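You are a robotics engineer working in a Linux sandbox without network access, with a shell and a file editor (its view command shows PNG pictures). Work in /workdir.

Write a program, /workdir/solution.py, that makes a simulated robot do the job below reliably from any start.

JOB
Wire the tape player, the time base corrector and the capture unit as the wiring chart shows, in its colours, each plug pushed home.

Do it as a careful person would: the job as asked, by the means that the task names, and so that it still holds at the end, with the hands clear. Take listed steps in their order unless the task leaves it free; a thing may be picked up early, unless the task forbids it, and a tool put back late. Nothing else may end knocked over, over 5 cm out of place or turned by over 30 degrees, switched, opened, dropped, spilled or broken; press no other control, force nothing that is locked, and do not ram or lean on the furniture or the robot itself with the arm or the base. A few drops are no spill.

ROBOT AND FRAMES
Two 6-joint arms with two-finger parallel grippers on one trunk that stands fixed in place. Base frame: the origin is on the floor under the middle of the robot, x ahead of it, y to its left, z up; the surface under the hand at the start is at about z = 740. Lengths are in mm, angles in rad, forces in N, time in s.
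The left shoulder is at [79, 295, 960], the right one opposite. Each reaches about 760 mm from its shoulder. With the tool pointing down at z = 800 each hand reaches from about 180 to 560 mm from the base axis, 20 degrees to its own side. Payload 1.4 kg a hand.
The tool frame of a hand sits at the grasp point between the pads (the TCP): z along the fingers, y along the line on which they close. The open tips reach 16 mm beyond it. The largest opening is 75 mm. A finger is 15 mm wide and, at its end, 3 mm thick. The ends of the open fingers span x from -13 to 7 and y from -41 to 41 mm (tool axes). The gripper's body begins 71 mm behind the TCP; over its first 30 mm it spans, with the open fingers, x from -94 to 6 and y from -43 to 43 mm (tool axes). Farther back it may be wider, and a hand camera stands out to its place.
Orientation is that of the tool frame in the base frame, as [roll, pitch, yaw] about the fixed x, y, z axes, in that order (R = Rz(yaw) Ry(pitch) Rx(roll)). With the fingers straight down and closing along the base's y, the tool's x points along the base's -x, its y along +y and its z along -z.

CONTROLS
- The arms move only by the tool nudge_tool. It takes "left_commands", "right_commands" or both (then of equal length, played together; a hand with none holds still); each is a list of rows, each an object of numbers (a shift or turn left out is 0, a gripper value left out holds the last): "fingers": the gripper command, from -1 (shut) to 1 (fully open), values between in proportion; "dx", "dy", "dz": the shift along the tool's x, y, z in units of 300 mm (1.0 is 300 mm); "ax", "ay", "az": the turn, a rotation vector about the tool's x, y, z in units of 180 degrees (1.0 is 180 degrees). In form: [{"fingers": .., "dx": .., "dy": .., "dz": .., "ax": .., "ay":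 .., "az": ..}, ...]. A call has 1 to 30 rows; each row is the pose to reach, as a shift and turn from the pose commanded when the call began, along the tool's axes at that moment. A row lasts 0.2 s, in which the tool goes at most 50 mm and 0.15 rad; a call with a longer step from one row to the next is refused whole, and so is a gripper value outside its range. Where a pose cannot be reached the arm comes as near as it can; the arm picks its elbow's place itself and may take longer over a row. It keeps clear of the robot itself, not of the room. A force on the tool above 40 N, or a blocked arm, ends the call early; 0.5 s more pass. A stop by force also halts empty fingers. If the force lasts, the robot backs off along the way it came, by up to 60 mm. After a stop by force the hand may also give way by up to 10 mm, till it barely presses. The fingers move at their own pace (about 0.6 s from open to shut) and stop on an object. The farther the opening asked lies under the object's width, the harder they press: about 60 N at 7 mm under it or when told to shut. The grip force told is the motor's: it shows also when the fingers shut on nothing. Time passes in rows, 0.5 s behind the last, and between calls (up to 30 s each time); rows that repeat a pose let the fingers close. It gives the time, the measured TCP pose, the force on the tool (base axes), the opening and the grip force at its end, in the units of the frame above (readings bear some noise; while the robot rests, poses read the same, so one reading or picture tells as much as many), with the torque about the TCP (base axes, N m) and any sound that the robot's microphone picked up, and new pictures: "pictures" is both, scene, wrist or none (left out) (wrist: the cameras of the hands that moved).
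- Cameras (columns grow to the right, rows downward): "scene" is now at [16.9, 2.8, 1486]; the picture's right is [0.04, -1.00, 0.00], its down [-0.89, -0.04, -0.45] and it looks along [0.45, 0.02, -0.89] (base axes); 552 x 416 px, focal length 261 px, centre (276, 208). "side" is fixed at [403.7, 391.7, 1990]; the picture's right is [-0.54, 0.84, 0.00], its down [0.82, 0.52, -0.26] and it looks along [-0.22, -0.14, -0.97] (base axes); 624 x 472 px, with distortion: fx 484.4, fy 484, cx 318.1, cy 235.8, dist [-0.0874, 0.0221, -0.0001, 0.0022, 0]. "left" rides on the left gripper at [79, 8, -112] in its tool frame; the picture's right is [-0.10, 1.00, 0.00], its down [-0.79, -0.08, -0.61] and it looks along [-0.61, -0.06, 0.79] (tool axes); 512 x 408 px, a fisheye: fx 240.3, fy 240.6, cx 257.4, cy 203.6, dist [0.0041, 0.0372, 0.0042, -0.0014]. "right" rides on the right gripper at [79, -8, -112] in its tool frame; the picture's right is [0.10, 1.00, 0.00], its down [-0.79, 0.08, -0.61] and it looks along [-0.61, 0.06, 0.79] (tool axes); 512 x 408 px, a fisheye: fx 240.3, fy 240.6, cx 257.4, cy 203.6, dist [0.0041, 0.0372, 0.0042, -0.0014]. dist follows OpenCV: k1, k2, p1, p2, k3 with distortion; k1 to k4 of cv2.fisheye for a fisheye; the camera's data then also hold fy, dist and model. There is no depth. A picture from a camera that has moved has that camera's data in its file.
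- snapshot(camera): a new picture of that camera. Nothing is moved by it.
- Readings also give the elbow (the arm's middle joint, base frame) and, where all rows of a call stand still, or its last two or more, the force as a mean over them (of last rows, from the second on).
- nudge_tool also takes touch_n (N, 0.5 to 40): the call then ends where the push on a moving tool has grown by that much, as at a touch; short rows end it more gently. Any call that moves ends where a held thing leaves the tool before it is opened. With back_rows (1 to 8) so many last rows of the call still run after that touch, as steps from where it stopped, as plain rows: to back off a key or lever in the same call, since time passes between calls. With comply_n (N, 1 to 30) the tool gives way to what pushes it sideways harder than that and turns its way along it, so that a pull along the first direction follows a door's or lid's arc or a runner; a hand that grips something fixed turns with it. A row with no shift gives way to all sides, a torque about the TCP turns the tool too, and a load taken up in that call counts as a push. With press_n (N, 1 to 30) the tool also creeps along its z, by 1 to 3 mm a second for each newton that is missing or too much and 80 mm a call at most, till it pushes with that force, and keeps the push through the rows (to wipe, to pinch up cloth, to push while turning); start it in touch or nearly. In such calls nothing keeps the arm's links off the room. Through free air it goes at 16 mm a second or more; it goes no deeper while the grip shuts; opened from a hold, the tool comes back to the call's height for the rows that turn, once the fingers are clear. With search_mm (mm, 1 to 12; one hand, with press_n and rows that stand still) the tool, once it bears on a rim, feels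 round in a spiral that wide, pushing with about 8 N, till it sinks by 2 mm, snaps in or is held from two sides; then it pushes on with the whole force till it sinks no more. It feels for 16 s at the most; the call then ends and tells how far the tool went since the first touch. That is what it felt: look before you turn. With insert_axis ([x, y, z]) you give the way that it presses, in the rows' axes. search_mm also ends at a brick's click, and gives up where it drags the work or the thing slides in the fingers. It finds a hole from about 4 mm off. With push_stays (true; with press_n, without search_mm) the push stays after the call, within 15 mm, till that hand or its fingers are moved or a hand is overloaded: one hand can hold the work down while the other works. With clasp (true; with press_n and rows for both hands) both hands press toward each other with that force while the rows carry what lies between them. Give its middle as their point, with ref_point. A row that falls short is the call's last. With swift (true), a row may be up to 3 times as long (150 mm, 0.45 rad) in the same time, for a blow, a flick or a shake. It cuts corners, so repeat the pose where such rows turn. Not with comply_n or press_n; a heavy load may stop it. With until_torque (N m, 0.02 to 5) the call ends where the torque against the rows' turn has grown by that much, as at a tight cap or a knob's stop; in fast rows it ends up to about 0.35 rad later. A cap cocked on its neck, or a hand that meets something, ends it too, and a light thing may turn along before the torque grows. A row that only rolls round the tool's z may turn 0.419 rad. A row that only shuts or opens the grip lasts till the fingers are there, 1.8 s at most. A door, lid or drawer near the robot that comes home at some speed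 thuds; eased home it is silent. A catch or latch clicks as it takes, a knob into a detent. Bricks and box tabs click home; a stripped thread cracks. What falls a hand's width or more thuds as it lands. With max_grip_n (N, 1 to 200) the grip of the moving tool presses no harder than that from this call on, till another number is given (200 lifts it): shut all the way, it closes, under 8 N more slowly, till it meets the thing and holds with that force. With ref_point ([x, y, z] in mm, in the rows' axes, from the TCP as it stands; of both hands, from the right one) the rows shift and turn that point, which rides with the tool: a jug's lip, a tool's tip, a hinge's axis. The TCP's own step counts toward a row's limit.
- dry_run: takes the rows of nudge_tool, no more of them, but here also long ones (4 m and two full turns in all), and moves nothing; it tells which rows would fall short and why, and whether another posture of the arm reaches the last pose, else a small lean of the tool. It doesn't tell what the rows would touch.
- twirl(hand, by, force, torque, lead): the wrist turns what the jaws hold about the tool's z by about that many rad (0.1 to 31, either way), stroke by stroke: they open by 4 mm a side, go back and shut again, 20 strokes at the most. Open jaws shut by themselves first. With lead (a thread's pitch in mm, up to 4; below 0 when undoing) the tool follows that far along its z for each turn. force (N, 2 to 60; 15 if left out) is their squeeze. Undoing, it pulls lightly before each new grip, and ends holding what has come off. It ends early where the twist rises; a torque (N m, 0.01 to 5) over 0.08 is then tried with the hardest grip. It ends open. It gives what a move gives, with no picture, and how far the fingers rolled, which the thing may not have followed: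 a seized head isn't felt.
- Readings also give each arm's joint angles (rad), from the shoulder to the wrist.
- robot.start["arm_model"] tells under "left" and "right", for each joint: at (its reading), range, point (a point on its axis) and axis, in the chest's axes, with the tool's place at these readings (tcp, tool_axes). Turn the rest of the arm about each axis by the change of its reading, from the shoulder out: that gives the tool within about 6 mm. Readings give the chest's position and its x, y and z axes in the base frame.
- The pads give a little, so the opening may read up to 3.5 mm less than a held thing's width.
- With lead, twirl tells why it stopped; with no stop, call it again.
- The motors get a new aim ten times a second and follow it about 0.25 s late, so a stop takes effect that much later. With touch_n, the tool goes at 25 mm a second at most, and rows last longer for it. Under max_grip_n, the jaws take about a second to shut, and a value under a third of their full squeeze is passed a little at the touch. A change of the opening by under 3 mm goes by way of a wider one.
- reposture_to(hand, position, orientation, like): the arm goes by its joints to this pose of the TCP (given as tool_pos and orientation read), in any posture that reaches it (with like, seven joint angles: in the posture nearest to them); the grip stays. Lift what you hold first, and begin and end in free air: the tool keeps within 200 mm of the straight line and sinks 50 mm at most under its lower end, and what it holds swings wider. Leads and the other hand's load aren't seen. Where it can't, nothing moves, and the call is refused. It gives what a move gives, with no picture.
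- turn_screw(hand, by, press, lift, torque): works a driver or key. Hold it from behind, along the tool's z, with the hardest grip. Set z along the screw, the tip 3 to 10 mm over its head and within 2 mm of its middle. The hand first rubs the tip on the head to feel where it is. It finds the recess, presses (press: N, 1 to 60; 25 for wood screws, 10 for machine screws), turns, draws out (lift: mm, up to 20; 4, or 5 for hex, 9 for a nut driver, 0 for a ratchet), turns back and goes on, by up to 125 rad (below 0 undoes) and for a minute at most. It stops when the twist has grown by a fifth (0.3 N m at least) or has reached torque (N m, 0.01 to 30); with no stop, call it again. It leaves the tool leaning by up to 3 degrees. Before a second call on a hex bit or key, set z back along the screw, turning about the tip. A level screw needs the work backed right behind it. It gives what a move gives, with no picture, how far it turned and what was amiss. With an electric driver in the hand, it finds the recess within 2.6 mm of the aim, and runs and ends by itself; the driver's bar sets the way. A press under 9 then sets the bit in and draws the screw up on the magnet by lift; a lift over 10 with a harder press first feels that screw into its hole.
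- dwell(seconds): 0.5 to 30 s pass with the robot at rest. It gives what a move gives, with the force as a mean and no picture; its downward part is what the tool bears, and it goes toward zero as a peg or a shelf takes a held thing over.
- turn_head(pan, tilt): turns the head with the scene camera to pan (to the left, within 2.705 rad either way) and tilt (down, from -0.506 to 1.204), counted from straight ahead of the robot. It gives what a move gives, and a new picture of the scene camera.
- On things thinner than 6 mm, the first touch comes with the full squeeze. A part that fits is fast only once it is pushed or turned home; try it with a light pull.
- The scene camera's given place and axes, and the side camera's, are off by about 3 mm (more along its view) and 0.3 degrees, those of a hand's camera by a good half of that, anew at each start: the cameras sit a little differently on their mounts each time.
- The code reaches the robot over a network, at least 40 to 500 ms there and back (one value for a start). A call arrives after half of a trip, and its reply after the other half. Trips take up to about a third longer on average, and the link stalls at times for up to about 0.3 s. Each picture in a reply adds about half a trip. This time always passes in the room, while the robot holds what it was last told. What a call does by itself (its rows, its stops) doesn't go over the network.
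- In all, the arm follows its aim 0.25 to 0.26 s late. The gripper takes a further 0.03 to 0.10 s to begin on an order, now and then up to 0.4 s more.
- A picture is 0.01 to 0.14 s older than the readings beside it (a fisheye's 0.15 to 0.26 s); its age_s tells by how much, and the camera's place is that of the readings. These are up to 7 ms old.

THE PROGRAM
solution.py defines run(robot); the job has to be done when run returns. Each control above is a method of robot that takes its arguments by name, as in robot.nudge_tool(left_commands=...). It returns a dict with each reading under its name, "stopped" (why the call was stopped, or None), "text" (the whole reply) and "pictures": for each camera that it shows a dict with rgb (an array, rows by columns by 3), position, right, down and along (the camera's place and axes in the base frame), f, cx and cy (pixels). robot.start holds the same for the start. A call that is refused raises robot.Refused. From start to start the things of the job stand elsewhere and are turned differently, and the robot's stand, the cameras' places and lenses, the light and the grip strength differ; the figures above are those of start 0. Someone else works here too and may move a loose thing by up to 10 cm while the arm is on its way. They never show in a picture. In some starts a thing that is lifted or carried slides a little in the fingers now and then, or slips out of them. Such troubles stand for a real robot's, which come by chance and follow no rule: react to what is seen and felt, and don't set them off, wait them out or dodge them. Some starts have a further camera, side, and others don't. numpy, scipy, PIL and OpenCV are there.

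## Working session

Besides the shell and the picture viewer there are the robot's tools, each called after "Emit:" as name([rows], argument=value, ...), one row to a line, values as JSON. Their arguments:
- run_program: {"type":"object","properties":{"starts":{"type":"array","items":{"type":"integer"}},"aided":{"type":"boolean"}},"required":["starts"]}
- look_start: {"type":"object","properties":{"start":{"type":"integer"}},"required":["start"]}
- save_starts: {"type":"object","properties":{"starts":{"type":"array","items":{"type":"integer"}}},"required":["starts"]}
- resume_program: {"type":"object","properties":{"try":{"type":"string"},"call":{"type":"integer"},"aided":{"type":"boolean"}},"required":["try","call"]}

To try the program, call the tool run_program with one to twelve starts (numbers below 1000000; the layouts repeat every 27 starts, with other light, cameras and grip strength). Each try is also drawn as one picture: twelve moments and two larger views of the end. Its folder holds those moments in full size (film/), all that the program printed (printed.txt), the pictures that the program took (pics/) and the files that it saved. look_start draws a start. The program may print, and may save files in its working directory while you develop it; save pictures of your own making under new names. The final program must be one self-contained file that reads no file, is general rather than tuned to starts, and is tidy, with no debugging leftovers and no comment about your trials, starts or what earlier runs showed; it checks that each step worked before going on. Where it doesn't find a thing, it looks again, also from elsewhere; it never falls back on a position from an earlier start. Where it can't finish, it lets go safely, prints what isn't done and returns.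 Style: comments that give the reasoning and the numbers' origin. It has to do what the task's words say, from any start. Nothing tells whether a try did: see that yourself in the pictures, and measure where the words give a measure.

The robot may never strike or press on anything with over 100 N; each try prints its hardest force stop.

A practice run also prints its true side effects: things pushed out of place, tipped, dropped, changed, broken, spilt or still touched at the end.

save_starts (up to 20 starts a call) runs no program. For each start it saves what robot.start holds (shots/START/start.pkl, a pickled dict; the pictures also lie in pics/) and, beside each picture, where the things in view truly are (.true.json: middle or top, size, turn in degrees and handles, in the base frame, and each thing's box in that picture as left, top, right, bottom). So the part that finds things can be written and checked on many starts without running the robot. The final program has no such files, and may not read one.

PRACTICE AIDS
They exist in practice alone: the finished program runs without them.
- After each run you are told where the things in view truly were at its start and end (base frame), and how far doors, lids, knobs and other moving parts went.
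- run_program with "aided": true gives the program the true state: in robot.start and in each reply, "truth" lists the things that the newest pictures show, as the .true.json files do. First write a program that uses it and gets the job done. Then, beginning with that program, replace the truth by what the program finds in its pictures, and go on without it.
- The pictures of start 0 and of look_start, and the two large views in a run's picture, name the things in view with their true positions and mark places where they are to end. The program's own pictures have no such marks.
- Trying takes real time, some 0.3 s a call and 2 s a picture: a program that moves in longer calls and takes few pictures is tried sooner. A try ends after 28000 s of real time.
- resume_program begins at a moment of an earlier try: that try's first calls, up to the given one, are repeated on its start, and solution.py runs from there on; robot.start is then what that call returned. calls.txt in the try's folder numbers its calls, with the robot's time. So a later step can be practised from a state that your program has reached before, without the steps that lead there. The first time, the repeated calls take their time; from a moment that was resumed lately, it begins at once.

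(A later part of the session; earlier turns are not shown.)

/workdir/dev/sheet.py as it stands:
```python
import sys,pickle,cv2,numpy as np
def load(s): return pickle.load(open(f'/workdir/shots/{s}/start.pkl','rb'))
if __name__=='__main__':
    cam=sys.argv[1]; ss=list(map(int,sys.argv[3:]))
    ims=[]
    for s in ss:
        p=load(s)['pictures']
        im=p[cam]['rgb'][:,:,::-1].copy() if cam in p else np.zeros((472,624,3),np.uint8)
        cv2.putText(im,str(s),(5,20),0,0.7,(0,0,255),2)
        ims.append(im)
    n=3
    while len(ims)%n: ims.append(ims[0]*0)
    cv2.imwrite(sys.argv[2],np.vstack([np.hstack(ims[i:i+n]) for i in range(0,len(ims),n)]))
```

View /workdir/dev/v/a.png

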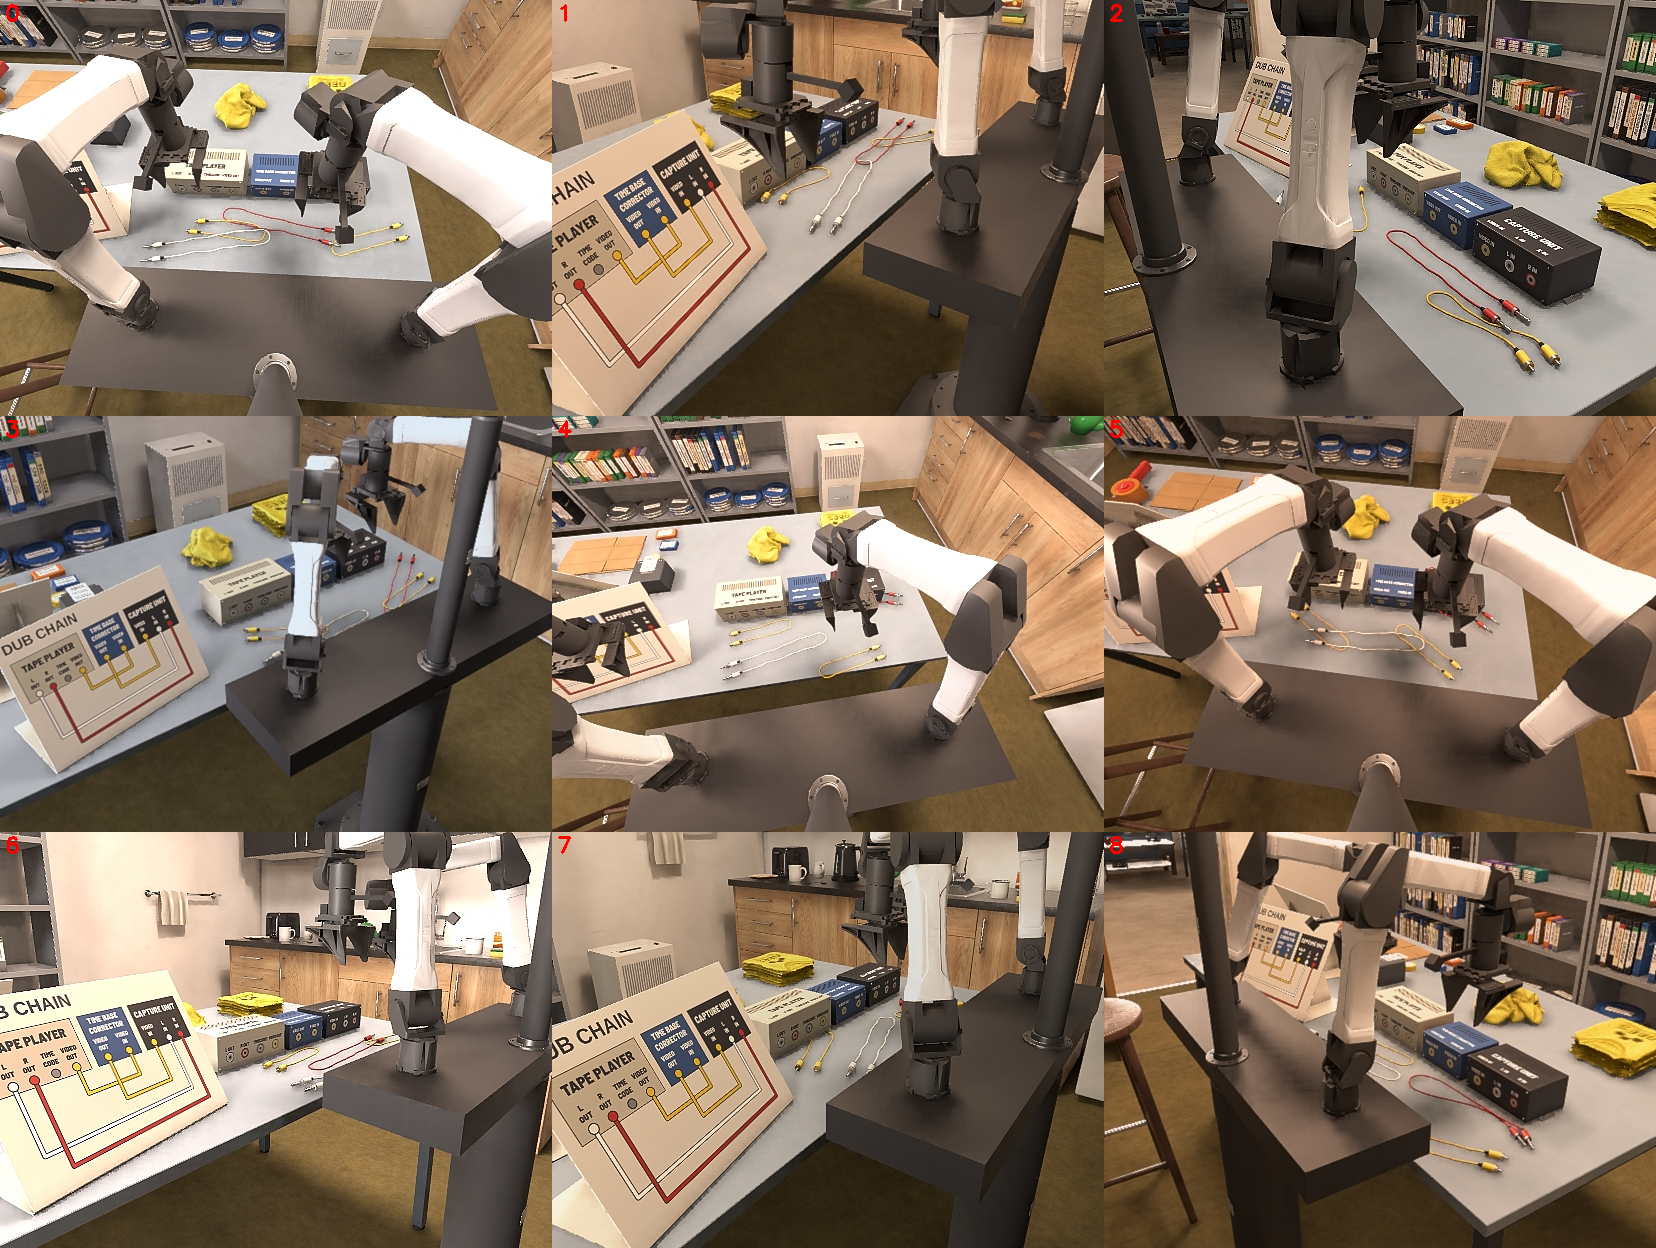

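View /workdir/dev/v/b.png

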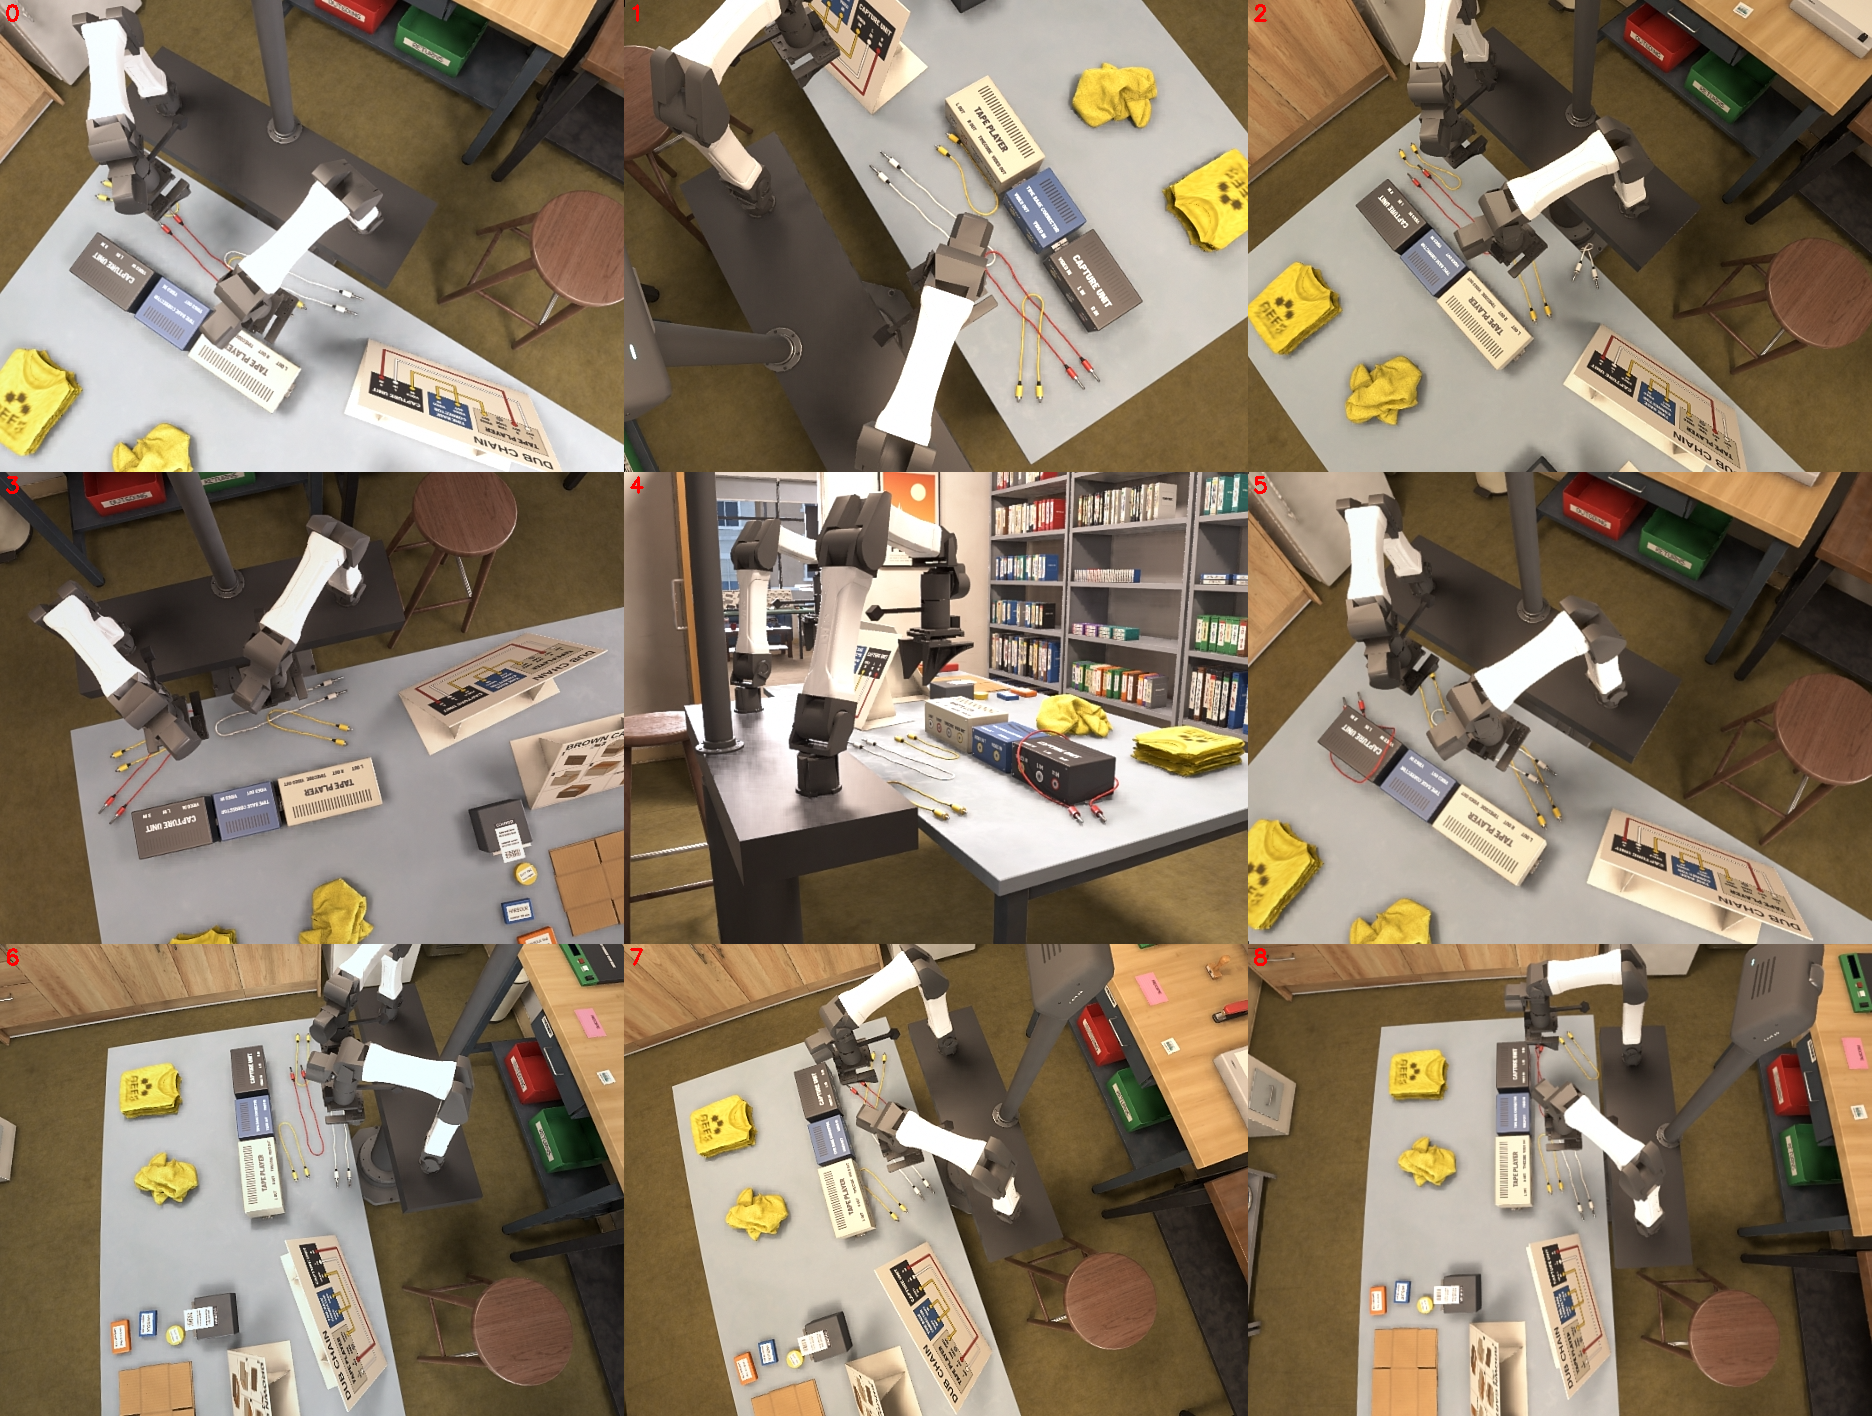

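```bash
cd /workdir; python3 dev/sheet.py scene dev/v/a.png 9 10 11 12 13 14 15 16 17;python3 dev/sheet.py scene dev/v/b.png 18 19 20 21 22 23 24 25 26
python3 -c "
import sys,json,glob; sys.path.insert(0,'dev')
from sheet import *
for s in range(27):
    d=load(s); print(s,{c:(p['rgb'].shape[:2],p['f'],p.get('model')) for c,p in d['pictures'].items() if c!='left'},d['pictures']['scene']['position'],d['left_tool_pos'],d['right_tool_pos'],d.get('head pan, tilt'))
    seen={}
    for f in glob.glob(f'shots/{s}/pics/*.true.json'):
        for t in json.load(open(f))['things']:
            seen[(t['name'],tuple(t['centre']))]=t
    print('    ',[(k[0][0]+k[0].split()[-1][0],*map(int,k[1])) for k,t in sorted(seen.items()) if 'lead' not in k[0]])
"
```

```text
0 {'scene': ((416, 552), 260.6, None), 'right': ((408, 512), 240.3, 'fisheye'), 'side': ((472, 624), 484.4, 'radial')} [  16.9    2.8 1486. ] [326.4, 228.1, 987.7] [258.6, -88.7, 1014.9] [0.045, 1.101]
     [('rp', 286, -145, 747), ('rp', 327, -155, 747), ('wp', 213, 368, 747), ('wp', 255, 374, 747), ('yp', 303, 267, 747), ('yp', 312, -365, 747), ('yp', 340, 249, 747), ('yp', 352, -353, 747)]
1 {'scene': ((416, 552), 510.6, None), 'right': ((408, 512), 240.3, 'fisheye'), 'side': ((472, 624), 524.5, 'radial')} [-157.1 1027.3 1298.4] [267.2, 459.6, 984.3] [254.0, -95.2, 1022.7] None
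     [('rp', 454, -374, 747), ('rp', 492, -378, 747), ('wp', 323, 261, 747), ('wp', 363, 278, 747), ('wc', 434, 634, 873), ('yp', 332, -335, 747), ('yp', 370, -359, 747), ('yp', 482, 233, 747), ('yp', 522, 247, 747)]
2 {'scene': ((416, 552), 487.0, None), 'right': ((408, 512), 240.3, 'fisheye'), 'side': ((472, 624), 410.7, 'radial')} [ -76.5 -685.7 1234.4] [335.8, 204.0, 987.0] [267.0, -69.2, 1013.8] None
     [('rp', 389, -245, 747), ('rp', 431, -245, 747), ('wp', 247, 358, 751), ('wp', 272, 309, 751), ('yp', 362, -334, 747), ('yp', 403, -343, 747), ('yp', 408, 332, 747), ('yp', 446, 314, 747)]
3 {'scene': ((416, 552), 571.5, None), 'right': ((408, 512), 240.3, 'fisheye'), 'side': ((472, 624), 468.3, 'radial')} [-656.9  862.9 1693.8] [264.9, 76.3, 986.6] [299.1, -143.1, 1022.3] None
     [('rp', 446, -451, 747), ('rp', 479, -425, 747), ('wp', 252, 217, 747), ('wp', 292, 220, 747), ('yp', 318, -401, 747), ('yp', 358, -392, 747), ('yp', 386, 220, 747), ('yp', 423, 201, 747)]
4 {'scene': ((416, 552), 229.8, None), 'right': ((408, 512), 240.3, 'fisheye'), 'side': ((472, 624), 589.0, 'radial')} [  20.7  -10.4 1490.4] [266.9, 461.2, 984.4] [313.0, -112.9, 987.1] [-0.155, 1.035]
     [('rp', 517, -356, 747), ('rp', 558, -372, 747), ('wp', 316, 265, 747), ('wp', 356, 275, 747), ('wc', 434, 634, 873), ('yp', 300, -239, 747), ('yp', 341, -232, 747), ('yp', 436, 260, 747), ('yp', 478, 267, 747)]
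5 {'scene': ((416, 552), 248.6, None), 'right': ((408, 512), 240.3, 'fisheye'), 'side': ((472, 624), 477.4, 'radial')} [  14.9    8.2 1484.7] [290.2, 163.6, 987.9] [263.1, -80.1, 987.3] [0.133, 1.122]
     [('rp', 404, -282, 747), ('rp', 439, -307, 747), ('wp', 277, 251, 747), ('wp', 318, 250, 748), ('yp', 227, -169, 747), ('yp', 262, -192, 747), ('yp', 360, 340, 747), ('yp', 397, 319, 747)]
6 {'scene': ((416, 552), 460.8, None), 'right': ((408, 512), 240.3, 'fisheye'), 'side': ((472, 624), 358.8, 'radial')} [-285.5 1030.3 1125.2] [289.8, 168.5, 1027.7] [264.2, -56.5, 988.0] None
     [('rp', 400, -171, 747), ('rp', 442, -168, 747), ('wp', 304, 273, 747), ('wp', 346, 269, 747), ('yp', 356, -325, 747), ('yp', 398, -331, 747), ('yp', 444, 232, 747), ('yp', 485, 239, 747)]
7 {'scene': ((416, 552), 480.9, None), 'right': ((408, 512), 240.3, 'fisheye'), 'side': ((472, 624), 344.3, 'radial')} [-209.4  930.5 1239.4] [271.3, 48.9, 989.0] [323.8, -229.4, 986.9] None
     [('rp', 390, -336, 747), ('rp', 428, -314, 747), ('wp', 269, 127, 747), ('wp', 309, 141, 747), ('yp', 278, -398, 747), ('yp', 317, -419, 747), ('yp', 376, 174, 747), ('yp', 414, 192, 747)]
8 {'scene': ((416, 552), 571.5, None), 'right': ((408, 512), 240.3, 'fisheye'), 'side': ((472, 624), 338.0, 'radial')} [ -368.8 -1076.9  1419.6] [273.5, 29.2, 989.8] [328.4, -311.2, 986.2] None
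     [('rp', 386, -434, 747), ('rp', 396, -453, 747), ('wp', 224, 225, 747), ('wp', 265, 235, 747), ('yp', 271, -478, 747), ('yp', 307, -457, 747), ('yp', 333, 140, 747), ('yp', 374, 148, 747)]
9 {'scene': ((416, 552), 449.4, None), 'right': ((408, 512), 240.3, 'fisheye'), 'side': ((472, 624), 436.7, 'radial')} [-185.4 1083.2 1346.4] [311.5, 247.8, 1026.2] [289.6, -412.8, 984.4] None
     [('rp', 421, -123, 747), ('rp', 463, -131, 747), ('wp', 318, 337, 747), ('wp', 360, 345, 747), ('yp', 427, -292, 747), ('yp', 445, 262, 747), ('yp', 462, -315, 747), ('yp', 483, 239, 747)]
10 {'scene': ((416, 552), 442.1, None), 'right': ((408, 512), 240.3, 'fisheye'), 'side': ((472, 624), 451.3, 'radial')} [-278.7  841.2 1535.6] [288.8, 173.3, 986.6] [267.8, -78.4, 1014.3] None
     [('rp', 411, -250, 747), ('rp', 449, -267, 747), ('wp', 277, 305, 747), ('wp', 319, 300, 747), ('yp', 322, -278, 747), ('yp', 363, -287, 747), ('yp', 376, 373, 747), ('yp', 417, 362, 747)]
11 {'scene': ((416, 552), 276.3, None), 'right': ((408, 512), 240.3, 'fisheye'), 'side': ((472, 624), 570.5, 'radial')} [  18.4   -7.9 1487.8] [266.8, 68.2, 988.2] [291.9, -161.9, 1020.6] [-0.122, 1.073]
     [('rp', 424, -435, 747), ('rp', 465, -437, 747), ('wp', 270, 279, 747), ('wp', 311, 286, 747), ('yp', 258, -358, 747), ('yp', 299, -356, 747), ('yp', 354, 246, 747), ('yp', 396, 253, 747)]
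12 {'scene': ((416, 552), 454.3, None), 'right': ((408, 512), 240.3, 'fisheye'), 'side': ((472, 624), 483.7, 'radial')} [-335.2 1009.1 1242.3] [288.3, 168.3, 1023.4] [259.0, -82.3, 1010.7] None
     [('rp', 376, -157, 747), ('rp', 413, -135, 747), ('wp', 272, 386, 747), ('wp', 312, 374, 747), ('yp', 264, -138, 747), ('yp', 292, -147, 747), ('yp', 395, 250, 747), ('yp', 437, 238, 747)]
13 {'scene': ((416, 552), 571.5, None), 'right': ((408, 512), 240.3, 'fisheye'), 'side': ((472, 624), 453.9, 'radial')} [-464.2 1312.8 1340.8] [328.2, 224.3, 985.8] [270.6, -58.9, 987.5] None
     [('rp', 419, -204, 747), ('rp', 471, -195, 747), ('wp', 258, 328, 747), ('wp', 300, 332, 747), ('yp', 291, -199, 747), ('yp', 333, -213, 747), ('yp', 374, 347, 747), ('yp', 413, 365, 747)]
14 {'scene': ((416, 552), 546.1, None), 'right': ((408, 512), 240.3, 'fisheye'), 'side': ((472, 624), 564.1, 'radial')} [-162.2 -807.9 1261.5] [262.8, 66.5, 989.9] [283.4, -175.0, 1012.6] None
     [('rp', 397, -383, 747), ('rp', 437, -395, 747), ('wp', 270, 201, 747), ('wp', 308, 220, 747), ('yp', 393, -462, 747), ('yp', 430, 301, 747), ('yp', 434, -470, 747), ('yp', 472, 304, 747)]
15 {'scene': ((416, 552), 526.6, None), 'right': ((408, 512), 240.3, 'fisheye'), 'side': ((472, 624), 474.7, 'radial')} [-132.5 -735.2 1111.6] [264.2, 80.7, 988.0] [307.3, -146.2, 992.4] None
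     [('rp', 411, -303, 747), ('rp', 447, -324, 747), ('wp', 275, 327, 747), ('wp', 310, 293, 747), ('yp', 294, 240, 747), ('yp', 305, -354, 747), ('yp', 336, 243, 747), ('yp', 346, -344, 747)]
16 {'scene': ((416, 552), 571.5, None), 'right': ((408, 512), 240.3, 'fisheye'), 'side': ((472, 624), 345.3, 'radial')} [ -471.7 -1461.4  1284.4] [268.9, 64.6, 987.3] [243.1, -487.4, 984.7] None
     [('rp', 448, -275, 747), ('rp', 481, -250, 747), ('wp', 285, 283, 764), ('wp', 308, 205, 754), ('yp', 311, -309, 747), ('yp', 351, -320, 747), ('yp', 400, 270, 747), ('yp', 440, 257, 747)]
17 {'scene': ((416, 552), 571.5, None), 'right': ((408, 512), 240.3, 'fisheye'), 'side': ((472, 624), 435.3, 'radial')} [ -220.1 -1168.   1479.9] [270.8, -4.0, 991.8] [326.1, -294.6, 986.7] None
     [('rp', 426, -500, 747), ('rp', 461, -477, 747), ('wp', 215, 168, 747), ('wp', 256, 179, 747), ('yp', 288, -463, 747), ('yp', 319, 246, 747), ('yp', 322, -438, 747), ('yp', 361, 251, 747)]
18 {'scene': ((416, 552), 571.0, None), 'right': ((408, 512), 240.3, 'fisheye'), 'side': ((472, 624), 420.3, 'radial')} [-766.6  755.7 1510.6] [275.9, 18.0, 989.4] [289.3, -268.1, 1024.7] None
     [('rp', 365, -327, 747), ('rp', 407, -317, 747), ('wp', 254, 202, 747), ('wp', 297, 199, 747), ('yp', 366, -518, 747), ('yp', 402, 202, 747), ('yp', 407, -522, 747), ('yp', 442, 189, 747)]
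19 {'scene': ((416, 552), 528.0, None), 'right': ((408, 512), 240.3, 'fisheye'), 'side': ((472, 624), 484.3, 'radial')} [ -95.  -655.4 1236.8] [266.7, 61.7, 1010.4] [297.8, -154.7, 986.1] None
     [('rp', 393, -255, 747), ('rp', 447, -233, 747), ('wp', 324, 175, 747), ('wp', 364, 172, 747), ('yp', 318, -258, 747), ('yp', 356, -243, 747), ('yp', 434, 255, 747), ('yp', 474, 243, 747)]
20 {'scene': ((416, 552), 546.1, None), 'right': ((408, 512), 240.3, 'fisheye'), 'side': ((472, 624), 354.9, 'radial')} [-126.6 1180.1 1103.3] [279.0, 191.4, 1022.4] [263.0, -62.2, 1020.9] None
     [('rp', 422, -304, 747), ('rp', 461, -318, 747), ('wp', 256, 315, 747), ('wp', 298, 316, 747), ('yp', 260, -230, 747), ('yp', 299, -215, 747), ('yp', 362, 360, 747), ('yp', 403, 365, 747)]
21 {'scene': ((416, 552), 460.1, None), 'right': ((408, 512), 240.3, 'fisheye'), 'side': ((472, 624), 479.0, 'radial')} [  69.6 -878.9 1232.6] [269.8, 55.9, 988.5] [305.2, -257.2, 986.6] None
     [('rp', 420, -461, 747), ('rp', 460, -444, 747), ('wp', 310, 233, 747), ('wp', 351, 241, 747), ('yp', 309, -453, 747), ('yp', 325, -436, 747), ('yp', 446, 202, 747), ('yp', 487, 194, 747)]
22 {'scene': ((416, 552), 571.5, None), 'right': ((408, 512), 240.3, 'fisheye'), 'side': ((472, 624), 471.7, 'radial')} [-549.   874.6 1644.4] [267.3, 65.1, 1015.4] [295.2, -160.8, 986.1] None
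     [('rp', 432, -418, 747), ('rp', 471, -404, 747), ('wp', 256, 180, 748), ('wp', 262, 148, 747), ('yp', 273, -254, 747), ('yp', 311, -235, 747), ('yp', 366, 214, 747), ('yp', 406, 228, 747)]
23 {'scene': ((416, 552), 213.4, None), 'right': ((408, 512), 240.3, 'fisheye'), 'side': ((472, 624), 589.0, 'radial')} [  21.1   -2.  1490. ] [302.0, 143.5, 987.5] [311.8, -138.8, 991.4] [-0.03, 1.04]
     [('rp', 374, -328, 747), ('rp', 409, -351, 747), ('wp', 216, 310, 747), ('wp', 258, 306, 747), ('yp', 218, -175, 747), ('yp', 256, -193, 747), ('yp', 305, 319, 747), ('yp', 347, 313, 747)]
24 {'scene': ((416, 552), 436.7, None), 'right': ((408, 512), 240.3, 'fisheye'), 'side': ((472, 624), 476.1, 'radial')} [-109.5 1051.7 1306.1] [267.6, 461.9, 1009.7] [309.0, -120.3, 987.3] None
     [('rp', 418, -239, 747), ('rp', 459, -234, 747), ('wp', 305, 358, 747), ('wp', 347, 358, 747), ('wc', 427, 643, 873), ('yp', 382, -379, 747), ('yp', 419, -398, 747), ('yp', 442, 175, 747), ('yp', 483, 168, 747)]
25 {'scene': ((416, 552), 495.0, None), 'right': ((408, 512), 240.3, 'fisheye'), 'side': ((472, 624), 589.0, 'radial')} [ 142.3 -886.1 1132.6] [302.4, 142.9, 986.6] [303.2, -138.6, 987.0] None
     [('rp', 424, -389, 747), ('rp', 462, -371, 747), ('wp', 210, 350, 747), ('wp', 252, 347, 747), ('yp', 212, -233, 747), ('yp', 253, -227, 747), ('yp', 303, 241, 747), ('yp', 342, 227, 747)]
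26 {'scene': ((416, 552), 571.5, None), 'right': ((408, 512), 240.3, 'fisheye'), 'side': ((472, 624), 324.0, 'radial')} [-509.6 1177.7 1358.8] [295.3, 151.3, 987.8] [299.2, -144.0, 986.8] None
     [('rp', 427, -282, 747), ('rp', 464, -301, 747), ('wp', 314, 212, 747), ('wp', 354, 201, 747), ('yp', 325, -228, 747), ('yp', 365, -239, 747), ('yp', 426, 317, 747), ('yp', 468, 318, 747)]
```

View /workdir/dev/v/a.png

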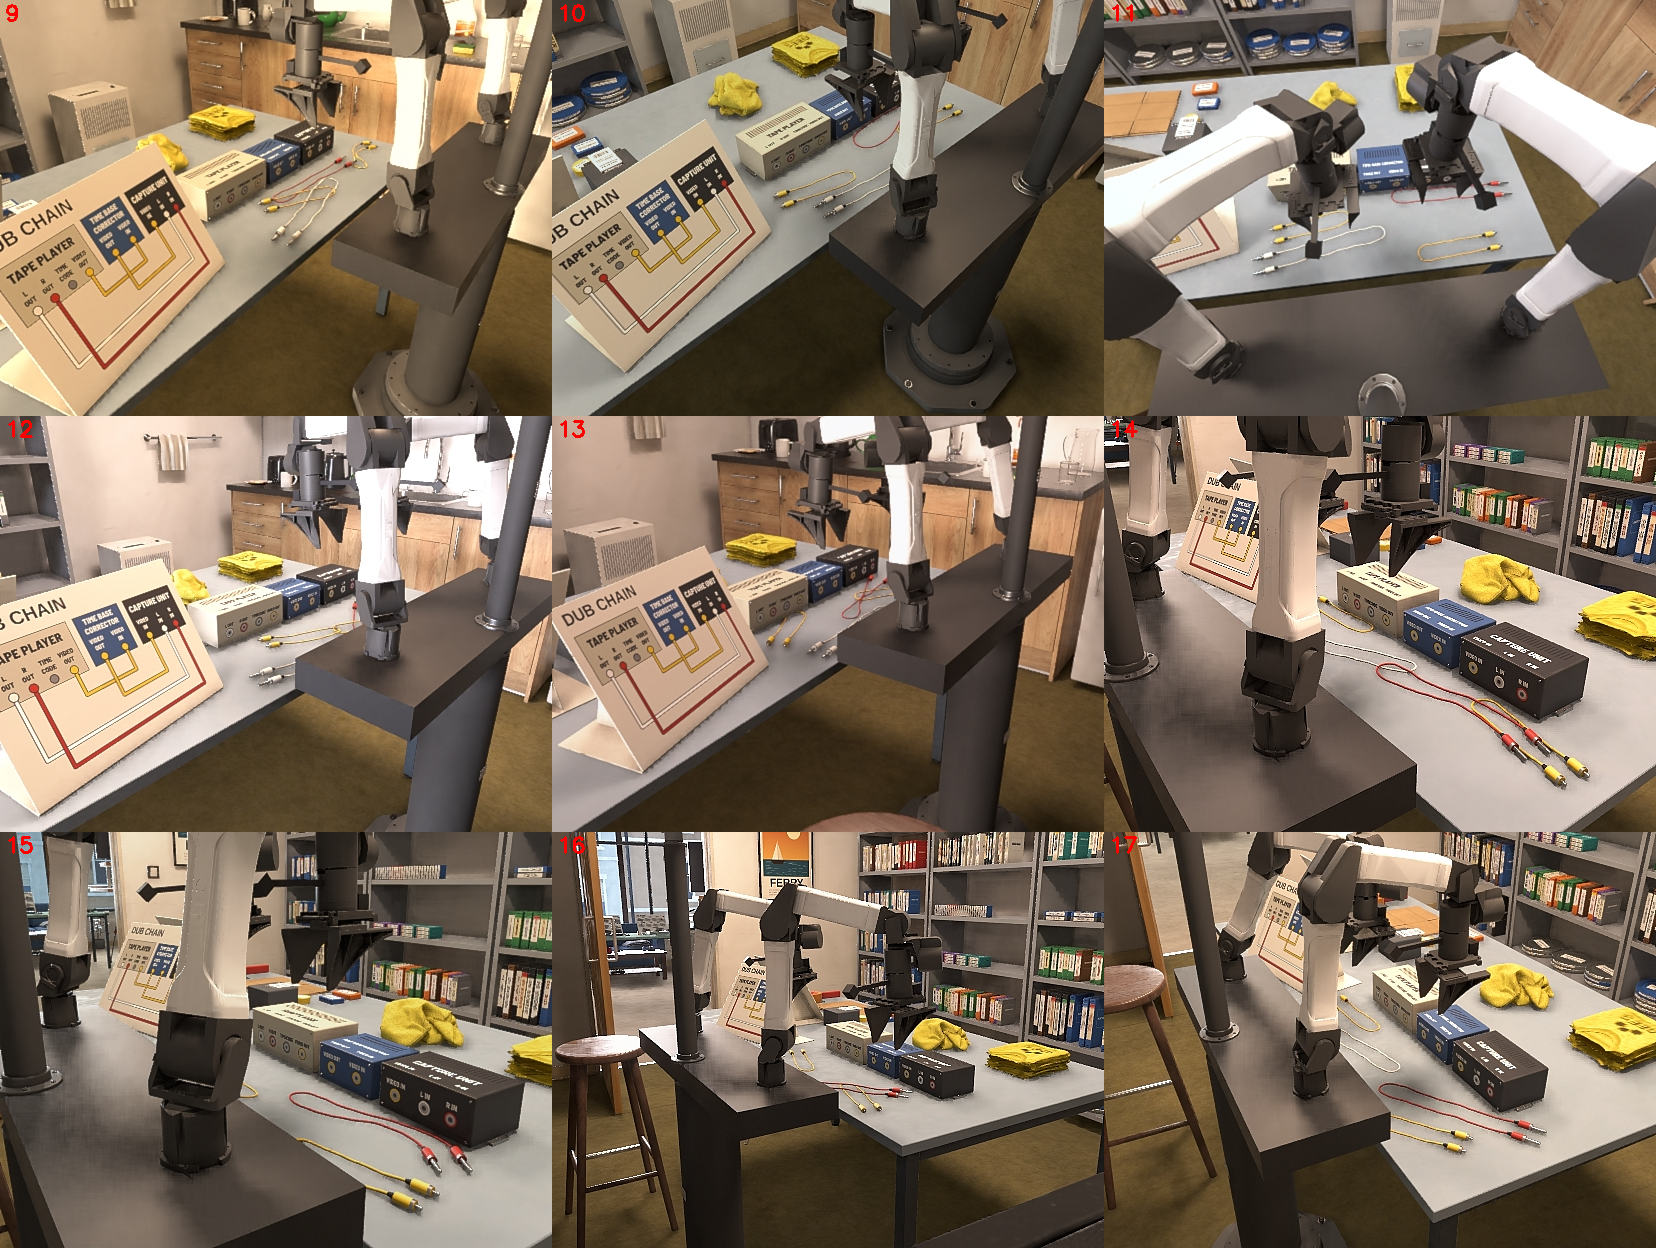

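View /workdir/dev/v/b.png

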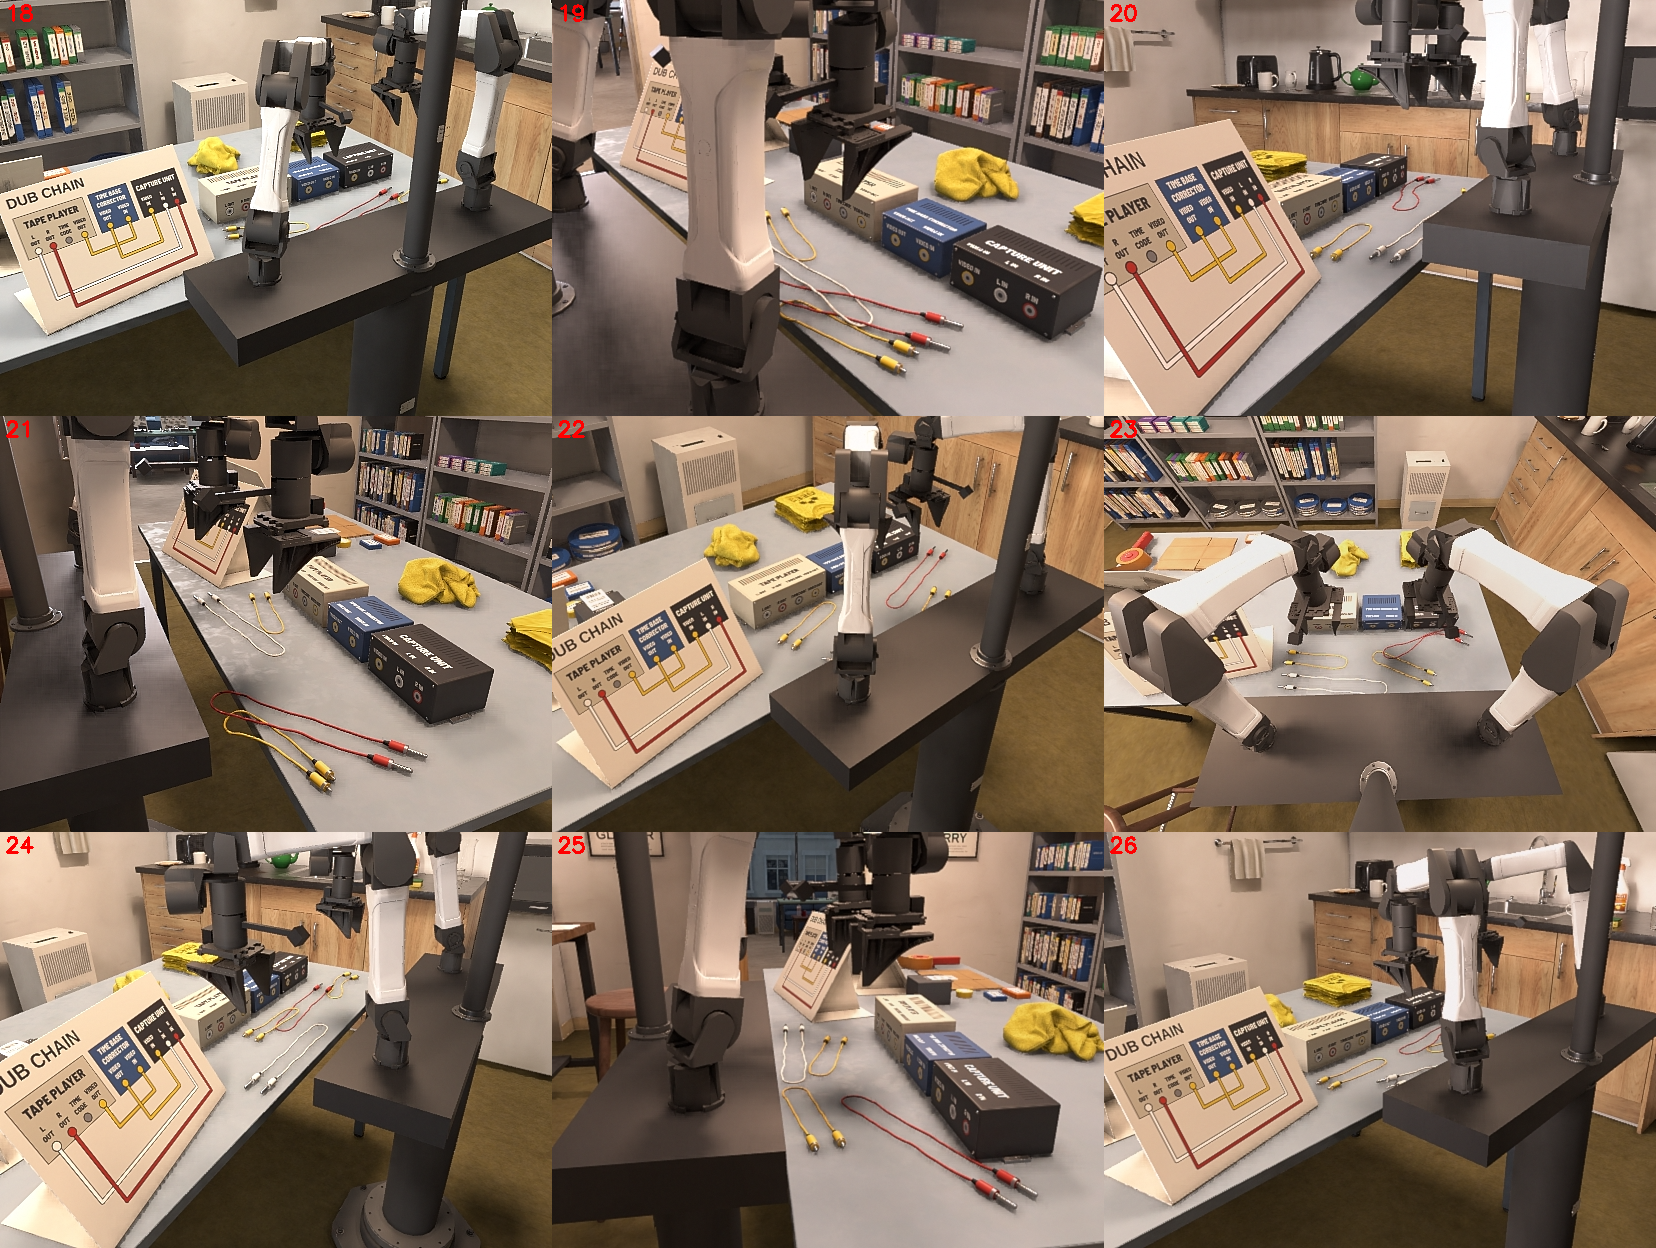

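```bash
cd /workdir; cat > dev/a1.py <<'E'
import sys,json,glob; sys.path.insert(0,'dev')
from sheet import *
from scipy.spatial.transform import Rotation as Ro
from scipy.optimize import least_squares
def proj(p,X,dR=None,dt=0):
    R=np.array([p['right'],p['down'],p['along']])
    if dR is not None: R=R@dR.T
    c=(np.atleast_2d(X)-p['position']-dt)@R.T
    r=np.hypot(c[:,0],c[:,1]); th=np.arctan2(r,c[:,2]); k=p['dist']
    d=th*(1+k[0]*th**2+k[1]*th**4+k[2]*th**6+k[3]*th**8)
    return np.c_[p['cx']+p['f']*d*c[:,0]/r,p['cy']+p['fy']*d*c[:,1]/r]
for s in range(0,12):
    d=load(s)
    for c in ['left','right']:
        p=d['pictures'][c]
        T=[t for t in json.load(open(f'shots/{s}/pics/000_{c}.true.json'))['things'] if 'plug' in t['name']]
        X=np.array([t['centre'] for t in T]); B=np.array([t['box'] for t in T]); u=(B[:,:2]+B[:,2:])/2
        if len(T)<4: continue
        r=least_squares(lambda a:np.r_[(proj(p,X,Ro.from_rotvec(a[:3]).as_matrix(),a[3:])-u).ravel(),a[3:]/20],np.zeros(6))
        print(s,c,len(T),np.abs(proj(p,X)-u).mean().round(1),np.degrees(r.x[:3]).round(1),r.x[3:].round(1),np.abs(r.fun).mean().round(2))
ims=[]
for s,box in [(6,(0,130,240,400)),(12,(0,130,240,400))]:
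    im=load(s)['pictures']['scene']['rgb'][:,:,::-1]
    ims.append(cv2.resize(im[box[1]:box[3],box[0]:box[2]],None,fx=3,fy=3,interpolation=cv2.INTER_CUBIC))
cv2.imwrite('dev/v/a.png',np.hstack(ims))
ims=[]
for s in [0,4,9,16]:
    ims.append(np.hstack([load(s)['pictures'][c]['rgb'][:,:,::-1] for c in ['left','right']]))
cv2.imwrite('dev/v/b.png',np.vstack([np.hstack(ims[:2]),np.hstack(ims[2:])]))
E
python3 dev/a1.py
```

```text
0 left 8 5.6 [0.7 2.1 2.3] [-3.6  0.3  7.1] 0.25
0 right 8 12.8 [ 3.4 -0.2 -5. ] [-10.6   9.    2.3] 0.26Traceback (most recent call last):
  File "/workdir/dev/a1.py", line 17, in <module>
    X=np.array([t['centre'] for t in T]); B=np.array([t['box'] for t in T]); u=(B[:,:2]+B[:,2:])/2
                                                      ~^^^^^^^
KeyError: 'box'
```

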